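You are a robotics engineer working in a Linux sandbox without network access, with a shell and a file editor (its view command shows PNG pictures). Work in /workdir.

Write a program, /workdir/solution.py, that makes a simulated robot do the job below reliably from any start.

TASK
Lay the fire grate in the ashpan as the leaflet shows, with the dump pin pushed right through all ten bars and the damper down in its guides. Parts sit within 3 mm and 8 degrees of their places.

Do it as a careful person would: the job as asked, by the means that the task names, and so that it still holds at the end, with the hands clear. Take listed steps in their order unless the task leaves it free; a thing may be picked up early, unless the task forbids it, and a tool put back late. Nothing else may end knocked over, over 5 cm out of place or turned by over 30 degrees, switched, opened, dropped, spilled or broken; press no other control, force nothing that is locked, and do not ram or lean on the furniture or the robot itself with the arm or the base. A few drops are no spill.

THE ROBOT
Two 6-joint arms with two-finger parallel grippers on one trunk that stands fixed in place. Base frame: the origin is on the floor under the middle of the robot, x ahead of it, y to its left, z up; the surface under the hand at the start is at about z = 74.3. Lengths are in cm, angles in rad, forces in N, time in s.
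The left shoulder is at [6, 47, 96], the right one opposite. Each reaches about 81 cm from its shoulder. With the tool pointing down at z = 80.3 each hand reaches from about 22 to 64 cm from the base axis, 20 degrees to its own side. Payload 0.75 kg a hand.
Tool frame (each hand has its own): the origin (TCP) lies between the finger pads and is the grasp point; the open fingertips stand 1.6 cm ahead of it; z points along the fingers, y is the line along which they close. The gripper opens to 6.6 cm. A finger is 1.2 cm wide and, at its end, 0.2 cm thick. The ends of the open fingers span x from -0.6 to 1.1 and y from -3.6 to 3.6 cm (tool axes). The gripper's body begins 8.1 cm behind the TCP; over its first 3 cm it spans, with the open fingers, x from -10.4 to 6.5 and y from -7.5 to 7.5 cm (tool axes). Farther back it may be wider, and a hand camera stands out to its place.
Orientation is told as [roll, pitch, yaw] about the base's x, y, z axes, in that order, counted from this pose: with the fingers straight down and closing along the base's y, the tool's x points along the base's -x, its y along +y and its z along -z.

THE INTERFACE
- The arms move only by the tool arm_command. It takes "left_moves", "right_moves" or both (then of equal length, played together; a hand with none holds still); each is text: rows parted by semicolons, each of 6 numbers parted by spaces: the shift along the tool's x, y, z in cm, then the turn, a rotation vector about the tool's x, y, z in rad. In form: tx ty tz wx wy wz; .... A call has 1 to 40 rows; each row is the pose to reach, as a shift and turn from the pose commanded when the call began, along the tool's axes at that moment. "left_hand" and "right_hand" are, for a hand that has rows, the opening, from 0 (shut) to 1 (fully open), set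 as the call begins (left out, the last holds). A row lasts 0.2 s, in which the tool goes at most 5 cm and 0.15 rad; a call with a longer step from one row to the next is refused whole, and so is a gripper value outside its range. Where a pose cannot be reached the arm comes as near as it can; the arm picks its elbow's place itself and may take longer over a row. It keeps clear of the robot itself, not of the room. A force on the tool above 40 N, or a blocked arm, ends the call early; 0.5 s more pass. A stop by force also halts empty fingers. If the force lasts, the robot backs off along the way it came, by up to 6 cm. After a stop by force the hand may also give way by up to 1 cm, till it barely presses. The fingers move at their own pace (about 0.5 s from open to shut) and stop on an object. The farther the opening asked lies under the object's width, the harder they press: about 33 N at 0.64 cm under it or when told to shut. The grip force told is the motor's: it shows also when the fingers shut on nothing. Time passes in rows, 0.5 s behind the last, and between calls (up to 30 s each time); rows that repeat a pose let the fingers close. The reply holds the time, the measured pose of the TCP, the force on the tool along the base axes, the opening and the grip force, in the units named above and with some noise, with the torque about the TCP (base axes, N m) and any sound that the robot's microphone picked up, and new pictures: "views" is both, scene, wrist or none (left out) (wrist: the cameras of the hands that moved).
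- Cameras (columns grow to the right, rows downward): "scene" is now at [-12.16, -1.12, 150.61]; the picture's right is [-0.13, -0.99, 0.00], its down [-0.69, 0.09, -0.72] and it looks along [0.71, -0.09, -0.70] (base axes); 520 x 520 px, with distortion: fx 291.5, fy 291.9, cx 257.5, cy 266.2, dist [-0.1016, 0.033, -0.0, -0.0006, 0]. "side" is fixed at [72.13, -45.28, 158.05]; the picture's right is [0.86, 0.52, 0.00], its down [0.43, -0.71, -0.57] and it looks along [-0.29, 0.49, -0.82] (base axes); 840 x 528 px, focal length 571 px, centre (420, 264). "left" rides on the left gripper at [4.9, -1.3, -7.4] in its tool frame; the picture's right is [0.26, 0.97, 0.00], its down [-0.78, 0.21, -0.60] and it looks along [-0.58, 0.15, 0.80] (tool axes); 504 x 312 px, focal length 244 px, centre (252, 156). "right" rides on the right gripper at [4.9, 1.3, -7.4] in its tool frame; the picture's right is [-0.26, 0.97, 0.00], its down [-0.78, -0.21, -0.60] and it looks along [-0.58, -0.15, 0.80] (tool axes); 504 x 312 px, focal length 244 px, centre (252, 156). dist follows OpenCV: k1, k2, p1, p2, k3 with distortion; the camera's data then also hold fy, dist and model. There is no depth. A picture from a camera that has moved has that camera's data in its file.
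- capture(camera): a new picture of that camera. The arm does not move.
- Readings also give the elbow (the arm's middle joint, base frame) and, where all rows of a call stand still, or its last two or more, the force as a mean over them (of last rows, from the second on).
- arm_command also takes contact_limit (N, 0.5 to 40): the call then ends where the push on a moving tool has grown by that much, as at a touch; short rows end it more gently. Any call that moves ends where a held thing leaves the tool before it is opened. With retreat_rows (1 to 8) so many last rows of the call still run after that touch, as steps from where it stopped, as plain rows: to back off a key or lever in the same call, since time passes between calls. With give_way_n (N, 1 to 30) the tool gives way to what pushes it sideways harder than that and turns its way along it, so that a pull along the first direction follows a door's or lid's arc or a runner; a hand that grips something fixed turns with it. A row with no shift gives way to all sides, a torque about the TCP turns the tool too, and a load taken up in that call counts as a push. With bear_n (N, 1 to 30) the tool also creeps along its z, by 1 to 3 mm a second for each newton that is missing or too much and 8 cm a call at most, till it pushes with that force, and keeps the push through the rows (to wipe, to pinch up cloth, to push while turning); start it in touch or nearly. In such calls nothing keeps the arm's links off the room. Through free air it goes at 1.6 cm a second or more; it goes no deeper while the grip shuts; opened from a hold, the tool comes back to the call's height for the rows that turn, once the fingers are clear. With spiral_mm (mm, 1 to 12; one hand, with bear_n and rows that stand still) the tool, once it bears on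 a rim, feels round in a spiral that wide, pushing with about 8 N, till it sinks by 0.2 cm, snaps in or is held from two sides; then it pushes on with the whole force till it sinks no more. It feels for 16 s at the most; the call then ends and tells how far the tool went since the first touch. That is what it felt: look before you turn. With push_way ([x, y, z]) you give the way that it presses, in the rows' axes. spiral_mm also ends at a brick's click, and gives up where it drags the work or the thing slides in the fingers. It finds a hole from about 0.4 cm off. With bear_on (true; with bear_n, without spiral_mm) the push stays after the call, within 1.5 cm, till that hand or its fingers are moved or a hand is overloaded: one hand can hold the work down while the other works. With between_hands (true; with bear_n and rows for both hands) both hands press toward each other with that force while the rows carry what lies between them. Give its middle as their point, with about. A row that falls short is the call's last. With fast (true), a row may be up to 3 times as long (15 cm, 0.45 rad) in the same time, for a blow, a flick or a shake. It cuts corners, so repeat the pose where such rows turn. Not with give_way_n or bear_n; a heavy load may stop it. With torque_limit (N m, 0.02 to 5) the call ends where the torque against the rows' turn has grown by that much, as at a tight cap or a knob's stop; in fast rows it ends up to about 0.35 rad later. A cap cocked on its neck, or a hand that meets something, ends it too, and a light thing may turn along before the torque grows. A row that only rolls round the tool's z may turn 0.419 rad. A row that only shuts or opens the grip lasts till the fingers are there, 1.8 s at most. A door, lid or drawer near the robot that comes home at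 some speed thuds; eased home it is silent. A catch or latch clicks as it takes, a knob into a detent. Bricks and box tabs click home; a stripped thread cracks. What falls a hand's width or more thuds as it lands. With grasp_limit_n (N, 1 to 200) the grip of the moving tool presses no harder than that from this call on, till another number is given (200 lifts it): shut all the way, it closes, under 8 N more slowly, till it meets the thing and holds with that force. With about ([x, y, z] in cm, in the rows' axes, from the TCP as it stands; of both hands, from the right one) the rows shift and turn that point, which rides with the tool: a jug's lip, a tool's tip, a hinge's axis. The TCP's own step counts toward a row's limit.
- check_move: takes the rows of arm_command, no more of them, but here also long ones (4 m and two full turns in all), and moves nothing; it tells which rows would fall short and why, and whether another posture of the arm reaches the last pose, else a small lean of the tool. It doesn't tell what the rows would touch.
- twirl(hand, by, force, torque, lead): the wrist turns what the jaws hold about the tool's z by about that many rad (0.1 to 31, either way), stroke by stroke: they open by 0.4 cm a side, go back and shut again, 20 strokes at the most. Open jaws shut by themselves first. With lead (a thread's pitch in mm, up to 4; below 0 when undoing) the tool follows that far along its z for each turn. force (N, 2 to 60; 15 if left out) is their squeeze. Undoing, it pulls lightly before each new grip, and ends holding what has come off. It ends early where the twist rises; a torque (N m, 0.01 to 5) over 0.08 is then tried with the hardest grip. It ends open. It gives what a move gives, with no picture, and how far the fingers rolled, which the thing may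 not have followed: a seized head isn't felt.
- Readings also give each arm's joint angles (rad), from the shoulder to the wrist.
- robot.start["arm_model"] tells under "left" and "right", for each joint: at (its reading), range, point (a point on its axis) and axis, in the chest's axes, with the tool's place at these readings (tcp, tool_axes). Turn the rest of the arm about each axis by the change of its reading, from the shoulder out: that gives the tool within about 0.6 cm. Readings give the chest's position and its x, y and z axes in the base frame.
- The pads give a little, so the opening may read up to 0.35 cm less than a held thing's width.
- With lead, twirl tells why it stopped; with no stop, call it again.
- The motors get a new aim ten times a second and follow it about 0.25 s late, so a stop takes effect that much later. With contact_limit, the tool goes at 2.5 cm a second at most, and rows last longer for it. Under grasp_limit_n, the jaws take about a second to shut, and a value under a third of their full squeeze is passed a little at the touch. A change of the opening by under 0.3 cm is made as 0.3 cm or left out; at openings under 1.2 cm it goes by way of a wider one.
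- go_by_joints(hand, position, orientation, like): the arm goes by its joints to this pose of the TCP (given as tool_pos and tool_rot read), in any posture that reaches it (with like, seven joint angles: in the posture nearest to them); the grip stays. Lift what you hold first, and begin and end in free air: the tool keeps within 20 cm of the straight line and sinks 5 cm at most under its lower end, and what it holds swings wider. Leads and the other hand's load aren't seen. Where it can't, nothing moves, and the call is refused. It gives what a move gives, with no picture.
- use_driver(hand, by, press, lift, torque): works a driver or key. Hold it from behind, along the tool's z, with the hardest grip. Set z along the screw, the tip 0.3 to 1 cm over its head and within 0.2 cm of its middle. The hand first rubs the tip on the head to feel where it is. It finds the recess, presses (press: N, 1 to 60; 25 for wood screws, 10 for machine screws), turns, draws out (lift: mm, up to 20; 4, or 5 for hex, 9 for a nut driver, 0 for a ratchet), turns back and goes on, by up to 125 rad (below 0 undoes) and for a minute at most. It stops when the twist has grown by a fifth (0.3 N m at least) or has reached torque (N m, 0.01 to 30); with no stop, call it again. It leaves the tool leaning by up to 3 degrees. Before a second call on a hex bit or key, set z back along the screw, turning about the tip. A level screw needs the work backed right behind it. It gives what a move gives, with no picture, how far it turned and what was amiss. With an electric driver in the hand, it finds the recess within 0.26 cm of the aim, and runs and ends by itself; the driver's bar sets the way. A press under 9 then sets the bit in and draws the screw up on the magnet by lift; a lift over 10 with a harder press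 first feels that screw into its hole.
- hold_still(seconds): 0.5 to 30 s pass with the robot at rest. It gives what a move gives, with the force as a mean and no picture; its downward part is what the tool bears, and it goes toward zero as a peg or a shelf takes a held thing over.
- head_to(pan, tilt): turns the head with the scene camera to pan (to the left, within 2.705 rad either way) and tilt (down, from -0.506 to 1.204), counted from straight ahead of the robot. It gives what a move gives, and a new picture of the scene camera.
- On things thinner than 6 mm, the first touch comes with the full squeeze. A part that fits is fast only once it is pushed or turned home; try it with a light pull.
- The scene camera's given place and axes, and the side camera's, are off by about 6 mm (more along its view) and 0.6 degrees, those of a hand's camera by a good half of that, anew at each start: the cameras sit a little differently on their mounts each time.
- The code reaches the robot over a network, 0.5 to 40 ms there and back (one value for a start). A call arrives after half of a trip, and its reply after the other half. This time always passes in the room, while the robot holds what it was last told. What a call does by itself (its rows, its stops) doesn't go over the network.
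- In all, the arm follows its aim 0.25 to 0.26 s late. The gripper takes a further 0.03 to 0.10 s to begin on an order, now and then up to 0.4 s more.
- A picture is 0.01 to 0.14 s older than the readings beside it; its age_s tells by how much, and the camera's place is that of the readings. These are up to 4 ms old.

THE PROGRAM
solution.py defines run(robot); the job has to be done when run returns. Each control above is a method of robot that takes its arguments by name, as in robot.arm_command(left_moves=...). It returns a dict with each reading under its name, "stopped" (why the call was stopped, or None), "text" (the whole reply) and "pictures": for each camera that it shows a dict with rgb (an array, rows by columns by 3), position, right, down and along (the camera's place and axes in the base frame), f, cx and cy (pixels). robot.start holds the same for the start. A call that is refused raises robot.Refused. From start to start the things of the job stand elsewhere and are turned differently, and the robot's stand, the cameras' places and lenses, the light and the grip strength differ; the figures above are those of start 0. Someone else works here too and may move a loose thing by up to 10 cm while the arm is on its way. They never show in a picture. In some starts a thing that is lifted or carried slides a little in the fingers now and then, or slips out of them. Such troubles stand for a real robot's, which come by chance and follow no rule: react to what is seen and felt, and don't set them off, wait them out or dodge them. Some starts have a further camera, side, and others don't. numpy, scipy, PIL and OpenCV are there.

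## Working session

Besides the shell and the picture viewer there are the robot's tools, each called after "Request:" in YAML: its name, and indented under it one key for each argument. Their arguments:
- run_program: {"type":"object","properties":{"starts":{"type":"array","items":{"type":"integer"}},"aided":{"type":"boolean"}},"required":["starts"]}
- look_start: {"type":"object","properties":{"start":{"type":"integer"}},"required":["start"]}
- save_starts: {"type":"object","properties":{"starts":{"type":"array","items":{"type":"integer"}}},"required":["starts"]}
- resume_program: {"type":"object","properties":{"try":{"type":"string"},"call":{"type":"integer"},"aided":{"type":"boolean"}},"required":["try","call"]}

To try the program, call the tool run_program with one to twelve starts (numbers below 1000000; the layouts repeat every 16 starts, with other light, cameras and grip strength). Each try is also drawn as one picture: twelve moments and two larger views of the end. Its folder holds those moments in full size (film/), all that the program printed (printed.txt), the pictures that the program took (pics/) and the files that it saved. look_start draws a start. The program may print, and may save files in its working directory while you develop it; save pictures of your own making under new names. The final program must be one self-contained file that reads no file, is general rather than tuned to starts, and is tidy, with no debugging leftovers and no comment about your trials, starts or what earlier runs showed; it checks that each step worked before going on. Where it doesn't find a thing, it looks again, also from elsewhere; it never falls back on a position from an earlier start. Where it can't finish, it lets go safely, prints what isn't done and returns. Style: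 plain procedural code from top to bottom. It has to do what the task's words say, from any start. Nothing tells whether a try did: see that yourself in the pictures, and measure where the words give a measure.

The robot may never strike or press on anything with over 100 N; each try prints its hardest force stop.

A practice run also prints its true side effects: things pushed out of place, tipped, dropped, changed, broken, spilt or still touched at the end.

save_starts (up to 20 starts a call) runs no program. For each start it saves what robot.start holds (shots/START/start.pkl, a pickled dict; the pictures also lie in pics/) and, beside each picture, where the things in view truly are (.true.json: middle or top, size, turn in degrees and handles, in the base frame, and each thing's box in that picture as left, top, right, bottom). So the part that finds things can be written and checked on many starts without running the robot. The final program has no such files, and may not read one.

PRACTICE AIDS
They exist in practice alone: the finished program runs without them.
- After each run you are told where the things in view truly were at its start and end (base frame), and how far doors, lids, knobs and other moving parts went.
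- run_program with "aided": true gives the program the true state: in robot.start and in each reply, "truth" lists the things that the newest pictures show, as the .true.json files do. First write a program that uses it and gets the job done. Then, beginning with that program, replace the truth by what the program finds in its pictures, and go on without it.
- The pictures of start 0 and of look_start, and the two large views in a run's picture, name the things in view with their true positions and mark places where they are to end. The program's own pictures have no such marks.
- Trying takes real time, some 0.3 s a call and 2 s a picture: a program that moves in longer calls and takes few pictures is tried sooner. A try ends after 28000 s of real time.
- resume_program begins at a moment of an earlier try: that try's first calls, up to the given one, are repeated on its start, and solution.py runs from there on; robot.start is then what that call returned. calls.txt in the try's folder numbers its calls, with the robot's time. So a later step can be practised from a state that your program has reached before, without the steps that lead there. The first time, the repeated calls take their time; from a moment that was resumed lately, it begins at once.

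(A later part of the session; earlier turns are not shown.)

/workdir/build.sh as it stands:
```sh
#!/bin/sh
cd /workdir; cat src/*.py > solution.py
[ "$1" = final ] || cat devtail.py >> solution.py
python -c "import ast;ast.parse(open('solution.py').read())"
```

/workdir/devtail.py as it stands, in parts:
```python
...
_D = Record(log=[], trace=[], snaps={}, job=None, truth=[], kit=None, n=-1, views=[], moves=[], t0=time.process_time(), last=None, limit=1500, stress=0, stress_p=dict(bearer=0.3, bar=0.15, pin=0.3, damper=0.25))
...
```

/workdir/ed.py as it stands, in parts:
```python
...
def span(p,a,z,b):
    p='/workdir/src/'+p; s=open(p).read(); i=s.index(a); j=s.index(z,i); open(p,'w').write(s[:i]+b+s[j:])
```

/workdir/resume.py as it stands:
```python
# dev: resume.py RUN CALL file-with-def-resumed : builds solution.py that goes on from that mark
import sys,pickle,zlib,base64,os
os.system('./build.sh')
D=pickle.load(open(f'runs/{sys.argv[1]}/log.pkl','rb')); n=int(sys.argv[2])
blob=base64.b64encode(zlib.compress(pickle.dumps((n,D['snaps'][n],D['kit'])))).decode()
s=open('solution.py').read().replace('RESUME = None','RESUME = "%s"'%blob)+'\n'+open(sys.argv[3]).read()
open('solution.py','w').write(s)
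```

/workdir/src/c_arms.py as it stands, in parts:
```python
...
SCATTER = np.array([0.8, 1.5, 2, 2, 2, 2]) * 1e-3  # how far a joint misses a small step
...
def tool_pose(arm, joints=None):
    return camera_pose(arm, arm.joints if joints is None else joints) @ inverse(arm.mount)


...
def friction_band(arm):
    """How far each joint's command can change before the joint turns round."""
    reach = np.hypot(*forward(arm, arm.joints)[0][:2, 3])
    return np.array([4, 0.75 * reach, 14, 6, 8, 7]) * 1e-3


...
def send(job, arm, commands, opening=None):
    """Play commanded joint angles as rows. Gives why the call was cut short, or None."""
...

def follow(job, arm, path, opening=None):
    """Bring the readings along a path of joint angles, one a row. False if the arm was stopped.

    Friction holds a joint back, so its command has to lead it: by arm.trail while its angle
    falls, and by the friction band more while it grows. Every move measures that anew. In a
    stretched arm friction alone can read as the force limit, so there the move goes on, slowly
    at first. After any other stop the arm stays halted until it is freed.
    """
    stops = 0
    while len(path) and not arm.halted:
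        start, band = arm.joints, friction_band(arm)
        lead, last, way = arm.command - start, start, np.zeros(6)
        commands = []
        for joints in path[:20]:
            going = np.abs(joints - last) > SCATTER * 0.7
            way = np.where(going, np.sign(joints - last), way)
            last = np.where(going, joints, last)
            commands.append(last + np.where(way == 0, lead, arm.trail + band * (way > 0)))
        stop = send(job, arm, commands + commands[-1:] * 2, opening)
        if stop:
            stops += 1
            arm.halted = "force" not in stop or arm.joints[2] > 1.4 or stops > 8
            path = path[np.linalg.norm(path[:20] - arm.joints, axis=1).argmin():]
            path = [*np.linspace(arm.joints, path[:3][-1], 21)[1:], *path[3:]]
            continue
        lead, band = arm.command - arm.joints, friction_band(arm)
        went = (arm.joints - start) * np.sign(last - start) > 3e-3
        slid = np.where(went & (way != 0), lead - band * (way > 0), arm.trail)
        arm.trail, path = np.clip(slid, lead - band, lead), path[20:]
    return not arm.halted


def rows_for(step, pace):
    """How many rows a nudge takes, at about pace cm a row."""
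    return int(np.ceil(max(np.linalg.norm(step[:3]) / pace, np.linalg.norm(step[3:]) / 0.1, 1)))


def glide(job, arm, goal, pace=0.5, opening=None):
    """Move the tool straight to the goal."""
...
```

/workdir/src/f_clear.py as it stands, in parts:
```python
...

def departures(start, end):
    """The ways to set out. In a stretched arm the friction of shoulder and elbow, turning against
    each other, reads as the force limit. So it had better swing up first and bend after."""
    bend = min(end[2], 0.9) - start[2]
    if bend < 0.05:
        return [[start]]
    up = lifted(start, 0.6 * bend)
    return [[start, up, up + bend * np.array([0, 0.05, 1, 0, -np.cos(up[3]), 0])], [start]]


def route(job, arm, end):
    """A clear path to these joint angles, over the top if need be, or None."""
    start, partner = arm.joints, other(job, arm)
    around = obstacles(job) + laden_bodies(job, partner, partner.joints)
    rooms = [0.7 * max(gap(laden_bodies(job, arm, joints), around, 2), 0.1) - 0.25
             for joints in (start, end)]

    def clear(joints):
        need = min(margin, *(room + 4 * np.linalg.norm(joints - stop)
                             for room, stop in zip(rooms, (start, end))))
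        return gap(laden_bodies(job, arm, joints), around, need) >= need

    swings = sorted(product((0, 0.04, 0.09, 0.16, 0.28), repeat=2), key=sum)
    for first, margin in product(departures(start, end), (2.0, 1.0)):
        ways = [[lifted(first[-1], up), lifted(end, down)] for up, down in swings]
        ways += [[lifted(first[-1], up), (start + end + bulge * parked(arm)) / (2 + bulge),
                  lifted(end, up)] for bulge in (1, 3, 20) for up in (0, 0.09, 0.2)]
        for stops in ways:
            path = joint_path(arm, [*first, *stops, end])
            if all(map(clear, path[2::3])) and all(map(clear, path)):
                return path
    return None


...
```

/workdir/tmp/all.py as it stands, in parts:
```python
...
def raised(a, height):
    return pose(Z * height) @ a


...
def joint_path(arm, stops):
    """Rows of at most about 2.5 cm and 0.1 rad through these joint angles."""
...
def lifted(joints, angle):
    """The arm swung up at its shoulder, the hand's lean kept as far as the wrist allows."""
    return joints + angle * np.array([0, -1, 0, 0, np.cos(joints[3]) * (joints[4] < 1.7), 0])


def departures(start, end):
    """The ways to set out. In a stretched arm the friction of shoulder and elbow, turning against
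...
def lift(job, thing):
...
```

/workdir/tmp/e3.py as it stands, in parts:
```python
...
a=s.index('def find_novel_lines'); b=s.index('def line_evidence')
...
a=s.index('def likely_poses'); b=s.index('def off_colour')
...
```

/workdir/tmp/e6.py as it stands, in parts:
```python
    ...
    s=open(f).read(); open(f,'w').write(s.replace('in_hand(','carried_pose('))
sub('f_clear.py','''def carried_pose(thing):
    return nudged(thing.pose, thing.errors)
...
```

```bash
cd /workdir && cp tmp/src_029/c_arms.py src/c_arms.py && cat > tmp/r1.py <<'EOF'
def resumed(job):
    _D.limit = _D.n + 250
    thing = job.things[1]; arm = thing.on
    lift(job, thing); glide(job, arm, raised(tool_pose(arm), 3)); home = arm.joints.copy()
    def go(name, goal, n):
        n0 = _D.n; a = arm.joints.copy(); arm.halted = False
        follow(job, arm, list(np.linspace(a, goal, n + 1)[1:]))
        st = [(e['r'].get('stopped') or '')[11:17] for e in _D.log[n0 + 1:]]
        if name[0] != ' ' or len(st) > 1: print(name, n, a[1:3], '->', arm.joints[1:3], st, _D.last['right_wrist_force'])
        arm.halted = False
    def back():
        up = home.copy(); up[1] = arm.joints[1] - 0.03; up[2] -= 0.03; go('  back1', up, 20); go('  back2', home, 10)
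    for n, e in ((16, 0.04), (16, 0.08), (8, 0.08), (8, 0.14), (16, 0.04), (5, 0.14), (16, 0.02)):
        go('up %.2f' % e, lifted(arm.joints, 0.14) - (0, 0, e, 0, 0, 0), n)
        go('bend', arm.joints + (0.25 + e) * np.array([0, 0.05, 1, 0, -0.8, 0]), 6)
        back()
EOF
python resume.py 029_start52 85 tmp/r1.py
```

```text
(no output)
```

Request:
resume_program:
  try: "029_start52"
  call: 86

```text
start 52: the program ran to its end; ended at 310 s after 43 calls; force stops 13, the hardest at 40 N; side effects: none; picture: runs/033_start52/film.png
truly, at the start (base frame, cm): notched bearer middle [68.5, 18.5, 77.4], turned -90.0 degrees; notched bearer middle [68.5, -8.5, 77.4], turned -90.0 degrees; fire bar middle [56.0, 17.8, 76.7], turned -90.0 degrees; fire bar middle [56.0, 20.7, 76.7], turned -90.0 degrees; fire bar middle [56.0, 23.6, 76.7], turned -90.0 degrees; fire bar middle [56.0, 26.5, 76.7], turned -90.0 degrees; fire bar middle [56.0, 29.4, 76.7], turned -90.0 degrees; fire bar middle [56.0, -7.8, 76.7], turned -90.0 degrees; fire bar middle [56.0, -10.7, 76.7], turned -90.0 degrees; fire bar middle [56.0, -13.6, 76.7], turned -90.0 degrees; fire bar middle [56.0, -16.5, 76.7], turned -90.0 degrees; fire bar middle [56.0, -19.4, 76.7], turned -90.0 degrees; damper middle [37.5, -2.6, 75.1], turned -110.0 degrees; dump pin middle [43.4, 18.5, 77.2], turned 0.0 degrees; safety valve middle [50.5, 36.5, 76.9], turned -90.0 degrees; grease cup middle [42.5, 36.5, 75.8], turned -90.0 degrees
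truly, at the end (base frame, cm): notched bearer middle [60.0, 5.0, 79.6], turned -90.0 degrees; notched bearer middle [67.0, -8.5, 76.7], turned -90.0 degrees; fire bar middle [56.0, 17.8, 76.7], turned -90.0 degrees; fire bar middle [56.0, 20.7, 76.7], turned -90.0 degrees; fire bar middle [56.0, 23.6, 76.7], turned -90.0 degrees; fire bar middle [56.0, 26.5, 76.7], turned -90.0 degrees; fire bar middle [56.0, 29.4, 76.7], turned -90.0 degrees; fire bar middle [56.0, -7.8, 76.7], turned -90.0 degrees; fire bar middle [55.4, -10.7, 76.7], turned -90.0 degrees; fire bar middle [55.6, -13.7, 76.7], turned -90.0 degrees; fire bar middle [56.0, -16.5, 76.7], turned -90.0 degrees; fire bar middle [56.0, -19.4, 76.7], turned -90.0 degrees; damper middle [37.5, -2.6, 75.1], turned -110.0 degrees; dump pin middle [43.4, 18.5, 77.2], turned 0.0 degrees; ashpan middle [55.6, 5.0, 79.0], turned -90.0 degrees; grate kit board middle [56.0, 5.0, 75.9], turned -90.0 degrees
up 0.04 16 [1.049 0.706] -> [0.928 0.666] ['row 10', ''] [11.6, 7.7, -9.3]
bend 6 [0.928 0.666] -> [0.948 0.951] [''] [5.1, 5.2, 3.4]
up 0.08 16 [1.053 0.7  ] -> [0.923 0.642] ['row 8 ', 'row 3 ', 'row 3 ', ''] [14.3, 10.8, -7.1]
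bend 6 [0.923 0.642] -> [0.958 0.94 ] [''] [5.2, 5.2, 2.3]
up 0.08 8 [1.054 0.714] -> [1.039 0.692] ['row 6 ', 'row 4 ', 'row 3 ', 'row 7 ', 'row 3 ', 'row 6 ', 'row 3 ', 'row 5 ', 'row 3 '] [-15.6, -13.0, -2.5]
bend 6 [1.039 0.692] -> [1.049 0.941] ['row 8 '] [-20.7, -16.2, 5.0]
up 0.14 8 [1.064 0.732] -> [0.914 0.575] [''] [29.5, 22.9, 2.8]
bend 6 [0.914 0.575] -> [0.943 0.971] [''] [5.8, 6.1, 5.1]
up 0.04 16 [1.053 0.73 ] -> [0.913 0.67 ] [''] [-4.4, -3.1, -8.2]
bend 6 [0.913 0.67 ] -> [0.928 0.974] [''] [5.7, 5.1, 4.1]
up 0.14 5 [1.056 0.721] -> [0.915 0.561] [''] [1.3, 1.2, -7.7]
bend 6 [0.915 0.561] -> [0.938 0.96 ] [''] [1.5, 3.2, 5.9]
up 0.02 16 [1.05  0.716] -> [0.912 0.681] [''] [8.4, 6.1, -5.7]
bend 6 [0.912 0.681] -> [0.93  0.954] [''] [5.6, 5.5, 4.5]
calls 128 cpu 2 t 310.3
```

```bash
cd /workdir && cat > tmp/r1.py <<'EOF'
def resumed(job):
    _D.limit = _D.n + 250
    thing = job.things[1]; arm = thing.on
    lift(job, thing); home = arm.joints.copy()
    end = np.array([1.011, 0.9, 0.866, -0.835, 0.969, 1.398])
    def go(name, path):
        n0 = _D.n; a = arm.joints.copy(); arm.halted = False
        follow(job, arm, path)
        st = [(e['r'].get('stopped') or '')[11:17] for e in _D.log[n0 + 1:]]
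        if name[0] != ' ' or any(st): print(name, len(path), a[1:3], '->', arm.joints[1:3], st, _D.last['right_wrist_force'])
        arm.halted = False
    def back():
        go('  back', joint_path(arm, [arm.joints, lifted(home, 0.12), home]))
    for dwell, top in ((0, 0.9), (2, 0.9), (0, 0.9), (2, 0.9), (0, 1.0), (2, 1.0), (0, 1.0), (2, 1.0)):
        start = arm.joints; bend = top - start[2]
        up = lifted(start, bend / 2) + min(bend / 2, start[2] - 0.4) * np.array([0, 0, -1, 0, np.cos(start[3]), 0])
        bent = up + (top - up[2]) * np.array([0, 0.05, 1, 0, -np.cos(up[3]), 0])
        go('dwell %d top %.1f' % (dwell, top), joint_path(arm, [start, up]) + [up] * dwell + joint_path(arm, [up, bent]) + [bent] * dwell + joint_path(arm, [bent, lifted(bent, 0.09), lifted(end, 0.04)]))
        back()
EOF
python resume.py 029_start52 85 tmp/r1.py
```

```text
(no output)
```

Request:
resume_program:
  try: "029_start52"
  call: 86

```text
start 52: the program ran to its end; ended at 335 s after 87 calls; force stops 73, the hardest at 40 N; side effects: none; picture: runs/034_start52/film.png
truly, at the start (base frame, cm): notched bearer middle [68.5, 18.5, 77.4], turned -90.0 degrees; notched bearer middle [68.5, -8.5, 77.4], turned -90.0 degrees; fire bar middle [56.0, 17.8, 76.7], turned -90.0 degrees; fire bar middle [56.0, 20.7, 76.7], turned -90.0 degrees; fire bar middle [56.0, 23.6, 76.7], turned -90.0 degrees; fire bar middle [56.0, 26.5, 76.7], turned -90.0 degrees; fire bar middle [56.0, 29.4, 76.7], turned -90.0 degrees; fire bar middle [56.0, -7.8, 76.7], turned -90.0 degrees; fire bar middle [56.0, -10.7, 76.7], turned -90.0 degrees; fire bar middle [56.0, -13.6, 76.7], turned -90.0 degrees; fire bar middle [56.0, -16.5, 76.7], turned -90.0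 degrees; fire bar middle [56.0, -19.4, 76.7], turned -90.0 degrees; damper middle [37.5, -2.6, 75.1], turned -110.0 degrees; dump pin middle [43.4, 18.5, 77.2], turned 0.0 degrees; safety valve middle [50.5, 36.5, 76.9], turned -90.0 degrees; grease cup middle [42.5, 36.5, 75.8], turned -90.0 degrees
truly, at the end (base frame, cm): notched bearer middle [60.0, 5.0, 79.6], turned -90.0 degrees; notched bearer middle [64.0, -11.3, 77.0], turned -93.0 degrees; fire bar middle [56.0, 17.8, 76.7], turned -90.0 degrees; fire bar middle [56.0, 20.7, 76.7], turned -90.0 degrees; fire bar middle [56.0, 23.6, 76.7], turned -90.0 degrees; fire bar middle [56.0, 26.5, 76.7], turned -90.0 degrees; fire bar middle [56.0, 29.4, 76.7], turned -90.0 degrees; fire bar middle [56.0, -7.8, 76.7], turned -90.0 degrees; fire bar middle [56.0, -10.7, 76.7], turned -90.0 degrees; fire bar middle [56.0, -13.6, 76.7], turned -90.0 degrees; fire bar middle [56.0, -16.5, 76.7], turned -90.0 degrees; fire bar middle [55.9, -19.4, 76.7], turned -90.0 degrees; damper middle [37.5, -2.6, 75.1], turned -110.0 degrees; dump pin middle [43.4, 18.5, 77.2], turned 0.0 degrees; ashpan middle [55.6, 5.0, 79.0], turned -90.0 degrees; grate kit board middle [56.0, 5.0, 75.9], turned -90.0 degrees
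dwell 0 top 0.9 21 [1.089 0.723] -> [1.072 0.652] ['row 5 ', 'row 4 ', 'row 4 ', 'row 3 ', 'row 5 ', 'row 3 ', 'row 6 ', 'row 3 ', 'row 3 '] [11.0, 9.0, 1.3]
  back 6 [1.072 0.652] -> [1.028 0.713] ['row 3 ', 'row 4 ', 'row 5 ', 'row 5 ', 'row 3 ', 'row 4 ', 'row 5 ', 'row 5 ', 'row 4 '] [-22.9, -18.2, -1.9]
dwell 2 top 0.9 25 [1.028 0.713] -> [0.885 0.878] ['row 7 ', 'row 3 ', 'row 4 ', 'row 3 ', 'row 8 ', 'row 7 ', 'row 4 ', 'row 16', ''] [-13.1, -22.7, -4.8]
dwell 0 top 0.9 21 [1.087 0.713] -> [1.077 0.638] ['row 6 ', 'row 3 ', 'row 6 ', 'row 4 ', 'row 3 ', 'row 4 ', 'row 3 ', 'row 5 ', 'row 3 '] [-25.5, -19.5, -2.9]
  back 6 [1.077 0.638] -> [1.048 0.683] ['row 3 ', 'row 3 ', 'row 4 ', 'row 4 ', 'row 4 ', 'row 4 ', 'row 4 ', 'row 4 ', 'row 5 '] [-20.4, -17.3, -2.9]
dwell 2 top 0.9 27 [1.048 0.683] -> [1.018 0.6  ] ['row 7 ', 'row 3 ', 'row 3 ', 'row 3 ', 'row 4 ', 'row 3 ', 'row 4 ', 'row 3 ', 'row 6 '] [9.8, 8.0, 1.7]
  back 6 [1.018 0.6  ] -> [1.095 0.753] ['row 3 ', 'row 5 ', ''] [-24.2, -19.3, 3.2]
dwell 0 top 1.0 23 [1.095 0.753] -> [1.066 0.655] ['row 6 ', 'row 3 ', 'row 5 ', 'row 3 ', 'row 5 ', 'row 3 ', 'row 6 ', 'row 3 ', 'row 3 '] [-5.7, -4.5, -1.9]
  back 6 [1.066 0.655] -> [1.029 0.705] ['row 3 ', 'row 3 ', 'row 4 ', 'row 4 ', 'row 5 ', 'row 4 ', 'row 5 ', 'row 5 ', 'row 3 '] [-14.7, -12.5, -3.3]
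dwell 2 top 1.0 29 [1.029 0.705] -> [0.815 0.962] ['', 'row 3 '] [9.2, 8.3, 3.0]
dwell 0 top 1.0 23 [1.081 0.751] -> [0.856 0.876] ['', ''] [0.0, -1.6, -8.5]
dwell 2 top 1.0 29 [1.089 0.733] -> [0.848 0.868] ['', ''] [8.1, 11.0, -5.0]
calls 172 cpu 3 t 335.5
```

```bash
cd /workdir && python - <<'EOF'
from ed import *
span('c_arms.py', 'def follow(job', 'def rows_for', '''def follow(job, arm, path, opening=None):
    """Bring the readings along a path of joint angles, one a row. False if the arm was stopped.

    Friction holds a joint back, so its command has to lead it: by arm.trail while its angle
    falls, and by the friction band more while it grows. Every move measures that anew. In a
    stretched arm friction alone can read as the force limit, so there the move goes on, slowly
    at first. After any other stop the arm stays halted until it is freed.
    """
    stops, stop = 0, None
    while len(path) and not arm.halted:
        start, band, taken = arm.joints, friction_band(arm), 3 if stop else 20
        lead, last, way = arm.command - start, start, np.zeros(6)
        commands = []
        for joints in np.linspace(start, path[:taken][-1], 21)[1:] if stop else path[:taken]:
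            going = np.abs(joints - last) > SCATTER * 0.7
            way = np.where(going, np.sign(joints - last), way)
            last = np.where(going, joints, last)
            commands.append(last + np.where(way == 0, lead, arm.trail + band * (way > 0)))
        stop = send(job, arm, commands + commands[-1:] * 2, opening)
        if stop:
            stops += 1
            arm.halted = "force" not in stop or arm.joints[2] > 1.4 or stops > 8
            path = path[np.linalg.norm(path[:taken] - arm.joints, axis=1).argmin():]
            continue
        lead, band = arm.command - arm.joints, friction_band(arm)
        went = (arm.joints - start) * np.sign(last - start) > 3e-3
        slid = np.where(went & (way != 0), lead - band * (way > 0), arm.trail)
        arm.trail, path = np.clip(slid, lead - band, lead), path[taken:]
    return not arm.halted


''')
EOF
cat > tmp/r1.py <<'EOF'
def resumed(job):
    _D.limit = _D.n + 150
    thing = job.things[1]; arm = thing.on
    lift(job, thing); home = arm.joints.copy()
    end = np.array([1.011, 0.9, 0.866, -0.835, 0.969, 1.398])
    def go(name, path):
        n0 = _D.n; a = arm.joints.copy(); arm.halted = False
        follow(job, arm, path)
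        st = [(e['r'].get('stopped') or '')[11:17] for e in _D.log[n0 + 1:]]
        if name[0] != ' ' or any(st): print(name, len(path), a[1:3], '->', arm.joints[1:3], st, arm.opening)
        arm.halted = False
    for k in range(6):
        first = departures(arm.joints, end)[0]
        go('out', joint_path(arm, [*first, lifted(first[-1], 0.09), lifted(end, 0.04)]))
        go('  back', joint_path(arm, [arm.joints, lifted(home, 0.12), home]))
EOF
python resume.py 029_start52 85 tmp/r1.py
```

```text
(no output)
```

Request:
resume_program:
  try: "029_start52"
  call: 86

```text
start 52: the program ran to its end; ended at 384 s after 74 calls; force stops 50, the hardest at 40 N; side effects: grate bearer1 is still touched; grate bearer1 does not stay where it was left; picture: runs/035_start52/film.png
truly, at the start (base frame, cm): notched bearer middle [68.5, 18.5, 77.4], turned -90.0 degrees; notched bearer middle [68.5, -8.5, 77.4], turned -90.0 degrees; fire bar middle [56.0, 17.8, 76.7], turned -90.0 degrees; fire bar middle [56.0, 20.7, 76.7], turned -90.0 degrees; fire bar middle [56.0, 23.6, 76.7], turned -90.0 degrees; fire bar middle [56.0, 26.5, 76.7], turned -90.0 degrees; fire bar middle [56.0, 29.4, 76.7], turned -90.0 degrees; fire bar middle [56.0, -7.8, 76.7], turned -90.0 degrees; fire bar middle [56.0, -10.7, 76.7], turned -90.0 degrees; fire bar middle [56.0, -13.6, 76.7], turned -90.0 degrees; fire bar middle [56.0, -16.5, 76.7], turned -90.0 degrees; fire bar middle [56.0, -19.4, 76.7], turned -90.0 degrees; damper middle [37.5, -2.6, 75.1], turned -110.0 degrees; dump pin middle [43.4, 18.5, 77.2], turned 0.0 degrees; safety valve middle [50.5, 36.5, 76.9], turned -90.0 degrees; grease cup middle [42.5, 36.5, 75.8], turned -90.0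 degrees
truly, at the end (base frame, cm): notched bearer middle [60.0, 5.0, 79.6], turned -90.0 degrees; notched bearer middle [68.2, -8.8, 80.3], turned -90.0 degrees; fire bar middle [56.0, 17.8, 76.7], turned -90.0 degrees; fire bar middle [56.0, 20.7, 76.7], turned -90.0 degrees; fire bar middle [56.0, 23.6, 76.7], turned -90.0 degrees; fire bar middle [56.0, 26.5, 76.7], turned -90.0 degrees; fire bar middle [56.0, 29.4, 76.7], turned -90.0 degrees; fire bar middle [56.0, -7.8, 76.7], turned -90.0 degrees; fire bar middle [56.0, -10.7, 76.7], turned -90.0 degrees; fire bar middle [56.0, -13.6, 76.7], turned -90.0 degrees; fire bar middle [56.0, -16.5, 76.7], turned -90.0 degrees; fire bar middle [56.0, -19.4, 76.7], turned -90.0 degrees; damper middle [37.5, -2.6, 75.1], turned -110.0 degrees; dump pin middle [43.4, 18.5, 77.2], turned 0.0 degrees; ashpan middle [55.6, 5.0, 79.0], turned -90.0 degrees; grate kit board middle [56.0, 5.0, 75.9], turned -90.0 degrees
out 18 [1.089 0.723] -> [0.859 0.864] ['row 5 ', 'row 9 ', 'row 7 ', 'row 10', 'row 11', 'row 7 ', 'row 14', 'row 12', '', ''] 4.05
out 18 [1.081 0.729] -> [0.85 0.88] ['row 5 ', 'row 6 ', 'row 5 ', 'row 6 ', 'row 7 ', 'row 20', '', 'row 3 ', '', 'row 3 ', '', ''] 4.05
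out 18 [1.107 0.704] -> [0.836 0.881] ['row 4 ', 'row 8 ', 'row 12', 'row 8 ', 'row 8 ', 'row 9 ', 'row 11', '', ''] 4.05
out 18 [1.108 0.708] -> [0.832 0.897] ['row 5 ', 'row 8 ', 'row 8 ', 'row 8 ', 'row 10', 'row 6 ', 'row 9 ', '', 'row 3 ', '', ''] 4.05
out 18 [1.125 0.686] -> [0.835 0.901] ['row 4 ', 'row 4 ', 'row 4 ', 'row 4 ', 'row 19', '', 'row 3 ', '', 'row 5 ', '', ''] 4.05
out 20 [1.134 0.664] -> [1.051 0.705] ['row 4 ', 'row 3 ', 'row 3 ', 'row 9 ', 'row 5 ', 'row 12', 'row 9 ', 'row 11', 'row 12'] 4.05
  back 6 [1.051 0.705] -> [1.086 0.725] ['row 3 ', 'row 8 ', 'row 14', '', ''] 4.05
calls 159 cpu 3 t 383.9
```

```bash
cd /workdir && python - <<'EOF'
from ed import *
span('f_clear.py', 'def departures', 'def route', '''def departures(start, end):
    """The ways to set out. In a stretched arm the friction of shoulder and elbow, turning against
    each other, reads as the force limit. So both had better turn up first, and the elbow bend
    after."""
    bend = min(end[2], 0.9) - start[2]
    if bend < 0.05:
        return [[start]]
    up = lifted(start, 0.6 * bend) - (0, 0, 0.06, 0, 0, 0)
    return [[start, up, up + (bend + 0.06) * np.array([0, 0.05, 1, 0, -np.cos(up[3]), 0])], [start]]


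''')
EOF
python resume.py 029_start52 85 tmp/r1.py
```

```text
(no output)
```

Request:
resume_program:
  try: "029_start52"
  call: 86

```text
start 52: the program ran to its end; ended at 387 s after 79 calls; force stops 61, the hardest at 40 N; side effects: grate bearer1 is still touched; grate bearer1 does not stay where it was left; picture: runs/036_start52/film.png
truly, at the start (base frame, cm): notched bearer middle [68.5, 18.5, 77.4], turned -90.0 degrees; notched bearer middle [68.5, -8.5, 77.4], turned -90.0 degrees; fire bar middle [56.0, 17.8, 76.7], turned -90.0 degrees; fire bar middle [56.0, 20.7, 76.7], turned -90.0 degrees; fire bar middle [56.0, 23.6, 76.7], turned -90.0 degrees; fire bar middle [56.0, 26.5, 76.7], turned -90.0 degrees; fire bar middle [56.0, 29.4, 76.7], turned -90.0 degrees; fire bar middle [56.0, -7.8, 76.7], turned -90.0 degrees; fire bar middle [56.0, -10.7, 76.7], turned -90.0 degrees; fire bar middle [56.0, -13.6, 76.7], turned -90.0 degrees; fire bar middle [56.0, -16.5, 76.7], turned -90.0 degrees; fire bar middle [56.0, -19.4, 76.7], turned -90.0 degrees; damper middle [37.5, -2.6, 75.1], turned -110.0 degrees; dump pin middle [43.4, 18.5, 77.2], turned 0.0 degrees; safety valve middle [50.5, 36.5, 76.9], turned -90.0 degrees; grease cup middle [42.5, 36.5, 75.8], turned -90.0 degrees
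truly, at the end (base frame, cm): notched bearer middle [60.0, 5.0, 79.6], turned -90.0 degrees; notched bearer middle [68.4, -8.5, 79.9], turned -89.0 degrees; fire bar middle [56.0, 17.8, 76.7], turned -90.0 degrees; fire bar middle [56.0, 20.7, 76.7], turned -90.0 degrees; fire bar middle [56.0, 23.6, 76.7], turned -90.0 degrees; fire bar middle [56.0, 26.5, 76.7], turned -90.0 degrees; fire bar middle [56.0, 29.4, 76.7], turned -90.0 degrees; fire bar middle [56.0, -7.8, 76.7], turned -90.0 degrees; fire bar middle [56.0, -10.7, 76.7], turned -90.0 degrees; fire bar middle [56.0, -13.6, 76.7], turned -90.0 degrees; fire bar middle [56.0, -16.5, 76.7], turned -90.0 degrees; fire bar middle [56.0, -19.4, 76.7], turned -90.0 degrees; damper middle [37.5, -2.6, 75.1], turned -110.0 degrees; dump pin middle [43.4, 18.5, 77.2], turned 0.0 degrees; ashpan middle [55.6, 5.0, 79.0], turned -90.0 degrees; grate kit board middle [56.0, 5.0, 75.9], turned -90.0 degrees
out 20 [1.089 0.723] -> [0.84  0.881] ['row 5 ', 'row 20', 'row 20', 'row 18', 'row 9 ', '', 'row 3 ', '', ''] 4.05
out 20 [1.107 0.709] -> [0.815 0.94 ] ['row 5 ', '', 'row 4 ', 'row 9 ', 'row 11', 'row 14', 'row 9 ', '', 'row 3 ', '', ''] 4.05
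out 22 [1.131 0.66 ] -> [1.074 0.6  ] ['row 6 ', 'row 4 ', 'row 10', 'row 10', 'row 6 ', 'row 7 ', 'row 6 ', 'row 6 ', 'row 10'] 4.05
  back 6 [1.074 0.6  ] -> [1.071 0.706] ['row 3 ', 'row 5 ', 'row 6 ', 'row 6 ', 'row 5 ', 'row 5 ', 'row 8 ', 'row 7 ', 'row 7 '] 4.05
out 20 [1.071 0.706] -> [1.027 0.737] ['row 7 ', 'row 13', 'row 8 ', 'row 10', 'row 7 ', 'row 8 ', 'row 9 ', 'row 9 ', 'row 10'] 4.05
out 20 [1.1   0.724] -> [1.065 0.711] ['row 6 ', 'row 4 ', 'row 8 ', 'row 8 ', 'row 7 ', 'row 6 ', 'row 9 ', 'row 10', 'row 10'] 4.05
  back 7 [1.065 0.711] -> [1.089 0.733] ['row 3 ', 'row 6 ', 'row 11', 'row 8 ', 'row 14', '', ''] 4.05
out 20 [1.089 0.733] -> [0.823 0.923] ['row 6 ', 'row 14', 'row 11', 'row 11', 'row 7 ', 'row 12', '', 'row 3 ', '', ''] 4.05
calls 164 cpu 3 t 386.5
```

```bash
cd /workdir && cat > tmp/r1.py <<'EOF'
def resumed(job):
    _D.limit = _D.n + 150
    thing = job.things[1]; arm = thing.on
    lift(job, thing); home = arm.joints.copy()
    def step(d, n, rows=1):
        for k in range(n):
            st = send(job, arm, list(np.linspace(arm.command, arm.command + np.array(d), rows + 1)[1:]))
            f = np.array(_D.last['right_wrist_force'])
            print(d[1:3], d[4], arm.joints[[1, 2, 4]], 'lead', (arm.command - arm.joints)[[1, 2, 4]], 'radial %.0f z %.0f' % (f[:2] @ (0.8, 0.6), f[2]), 'STOP' if st else '')
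    step((0, -0.008, 0, 0, 0, 0), 6)
    step((0, 0, 0.008, 0, 0, 0), 5)
    step((0, -0.008, 0, 0, 0, 0), 3)
    step((0, 0, -0.008, 0, 0, 0), 6)
    step((0, -0.008, 0, 0, 0, 0), 3)
    step((0, 0, 0, 0, 0.012, 0), 3)
    step((0, 0.012, 0, 0, 0, 0), 7)
    step((0, -0.012, 0, 0, 0, 0), 8)
    step((0, -0.04, 0, 0, 0, 0), 2, 4)
EOF
python resume.py 029_start52 85 tmp/r1.py
```

```text
(no output)
```

Request:
resume_program:
  try: "029_start52"
  call: 86

```text
start 52: the program ran to its end; ended at 229 s after 45 calls; force stops 3, the hardest at 40 N; side effects: grate bearer1 is still touched; picture: runs/037_start52/film.png
truly, at the start (base frame, cm): notched bearer middle [68.5, 18.5, 77.4], turned -90.0 degrees; notched bearer middle [68.5, -8.5, 77.4], turned -90.0 degrees; fire bar middle [56.0, 17.8, 76.7], turned -90.0 degrees; fire bar middle [56.0, 20.7, 76.7], turned -90.0 degrees; fire bar middle [56.0, 23.6, 76.7], turned -90.0 degrees; fire bar middle [56.0, 26.5, 76.7], turned -90.0 degrees; fire bar middle [56.0, 29.4, 76.7], turned -90.0 degrees; fire bar middle [56.0, -7.8, 76.7], turned -90.0 degrees; fire bar middle [56.0, -10.7, 76.7], turned -90.0 degrees; fire bar middle [56.0, -13.6, 76.7], turned -90.0 degrees; fire bar middle [56.0, -16.5, 76.7], turned -90.0 degrees; fire bar middle [56.0, -19.4, 76.7], turned -90.0 degrees; damper middle [37.5, -2.6, 75.1], turned -110.0 degrees; dump pin middle [43.4, 18.5, 77.2], turned 0.0 degrees; safety valve middle [50.5, 36.5, 76.9], turned -90.0 degrees; grease cup middle [42.5, 36.5, 75.8], turned -90.0 degrees
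truly, at the end (base frame, cm): notched bearer middle [60.0, 5.0, 79.6], turned -90.0 degrees; notched bearer middle [68.7, -9.3, 82.9], turned -91.0 degrees; fire bar middle [56.0, 17.8, 76.7], turned -90.0 degrees; fire bar middle [56.0, 20.7, 76.7], turned -90.0 degrees; fire bar middle [56.0, 23.6, 76.7], turned -90.0 degrees; fire bar middle [56.0, 26.5, 76.7], turned -90.0 degrees; fire bar middle [56.0, 29.4, 76.7], turned -90.0 degrees; fire bar middle [56.0, -7.8, 76.7], turned -90.0 degrees; fire bar middle [56.0, -10.7, 76.7], turned -90.0 degrees; fire bar middle [56.0, -13.6, 76.7], turned -90.0 degrees; fire bar middle [56.0, -16.5, 76.7], turned -90.0 degrees; fire bar middle [56.0, -19.4, 76.7], turned -90.0 degrees; damper middle [37.5, -2.6, 75.1], turned -110.0 degrees; dump pin middle [43.4, 18.5, 77.2], turned 0.0 degrees; ashpan middle [55.6, 5.0, 79.0], turned -90.0 degrees; grate kit board middle [56.0, 5.0, 75.9], turned -90.0 degrees
055 0.738 0.764] lead [-0.053 -0.017 -0.004] radial -12 z -4 
(-0.008, 0) 0 [1.057 0.735 0.768] lead [-0.064 -0.014 -0.008] radial 26 z -4 
(-0.008, 0) 0 [1.055 0.735 0.77 ] lead [-0.07  -0.014 -0.011] radial -14 z -8 
(0, -0.008) 0 [1.054 0.727 0.769] lead [-0.069 -0.014 -0.009] radial -8 z -7 
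(0, -0.008) 0 [1.053 0.729 0.768] lead [-0.067 -0.024 -0.008] radial -12 z -7 
(0, -0.008) 0 [1.053 0.725 0.765] lead [-0.068 -0.029 -0.006] radial -10 z -7 
(0, -0.008) 0 [1.052 0.716 0.764] lead [-0.067 -0.027 -0.004] radial 3 z -7 
(0, -0.008) 0 [1.052 0.703 0.768] lead [-0.066 -0.022 -0.008] radial -1 z -7 
(0, -0.008) 0 [1.048 0.709 0.759] lead [-0.063 -0.037  0.001] radial 3 z -7 
(-0.008, 0) 0 [1.051 0.701 0.759] lead [-0.074 -0.029  0.   ] radial 28 z -8 
(-0.008, 0) 0 [1.05  0.701 0.761] lead [-0.081 -0.028 -0.002] radial 6 z -9 
(-0.008, 0) 0 [1.05 0.69 0.77] lead [-0.088 -0.018 -0.01 ] radial -5 z -12 
(0, 0) 0.012 [1.048 0.686 0.774] lead [-0.087 -0.014 -0.003] radial 29 z -10 
(0, 0) 0.012 [1.046 0.689 0.785] lead [-0.085 -0.017 -0.001] radial 19 z -10 
(0, 0) 0.012 [1.044 0.692 0.795] lead [-0.083 -0.019  0.   ] radial 10 z -10 
(0.012, 0) 0 [1.043 0.692 0.795] lead [-0.07  -0.02   0.001] radial 8 z -8 
(0.012, 0) 0 [1.045 0.689 0.798] lead [-0.059 -0.017 -0.003] radial 26 z -4 
(0.012, 0) 0 [1.045 0.691 0.795] lead [-0.048 -0.019  0.001] radial 21 z -2 
(0.012, 0) 0 [1.045 0.694 0.795] lead [-0.036 -0.021  0.001] radial 13 z 1 
(0.012, 0) 0 [1.058 0.688 0.807] lead [-0.036 -0.016 -0.011] radial -30 z -0 
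(0.012, 0) 0 [1.073 0.683 0.811] lead [-0.04  -0.01  -0.015] radial -38 z -0 
(0.012, 0) 0 [1.076 0.689 0.798] lead [-0.031 -0.016 -0.002] radial -2 z 2 
(-0.012, 0) 0 [1.077 0.689 0.806] lead [-0.044 -0.016 -0.01 ] radial -33 z -1 
(-0.012, 0) 0 [1.077 0.685 0.807] lead [-0.056 -0.012 -0.011] radial -28 z -4 
(-0.012, 0) 0 [1.079 0.68  0.806] lead [-0.069 -0.008 -0.01 ] radial 7 z -6 
(-0.012, 0) 0 [1.078 0.681 0.802] lead [-0.08  -0.009 -0.006] radial 35 z -6 
(-0.012, 0) 0 [1.072 0.687 0.803] lead [-0.036 -0.021  0.   ] radial -23 z -0 STOP
(-0.012, 0) 0 [1.076 0.681 0.807] lead [-0.052 -0.016 -0.003] radial 25 z -2 
(-0.012, 0) 0 [1.075 0.684 0.806] lead [-0.063 -0.018 -0.003] radial 16 z -5 
(-0.012, 0) 0 [1.074 0.684 0.807] lead [-0.074 -0.018 -0.004] radial 2 z -8 
(-0.04, 0) 0 [1.065 0.689 0.805] lead [-0.036 -0.021  0.   ] radial 0 z -1 STOP
(-0.04, 0) 0 [1.065 0.685 0.814] lead [-0.075 -0.018 -0.01 ] radial -5 z -9 
calls 130 cpu 1 t 228.8
```

```bash
cd /workdir && cp tmp/src_029/f_clear.py src/f_clear.py && sed -i 's/arm.joints\[2\] > 1.4 or stops > 8/arm.joints[2] > 1.4 or stops > 11/' src/c_arms.py && diff -r tmp/src_029 src; ./build.sh
```

```text
diff -r tmp/src_029/c_arms.py src/c_arms.py
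144,145c144,145
<     stretched arm friction alone can read as the force limit, so there the move goes on. After
<     any other stop the arm stays halted until it is freed.
---
>     stretched arm friction alone can read as the force limit, so there the move goes on, slowly
>     at first. After any other stop the arm stays halted until it is freed.
147c147
<     stops = 0
---
>     stops, stop = 0, None
149c149
<         start, band = arm.joints, friction_band(arm)
---
>         start, band, taken = arm.joints, friction_band(arm), 3 if stop else 20
152c152
<         for joints in path[:20]:
---
>         for joints in np.linspace(start, path[:taken][-1], 21)[1:] if stop else path[:taken]:
160,161c160,161
<             arm.halted = "force" not in stop or arm.joints[2] > 1.4 or stops > 8
<             path = path[np.linalg.norm(path[:20] - arm.joints, axis=1).argmin():]
---
>             arm.halted = "force" not in stop or arm.joints[2] > 1.4 or stops > 11
>             path = path[np.linalg.norm(path[:taken] - arm.joints, axis=1).argmin():]
166c166
<         arm.trail, path = np.clip(slid, lead - band, lead), path[20:]
---
>         arm.trail, path = np.clip(slid, lead - band, lead), path[taken:]
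```

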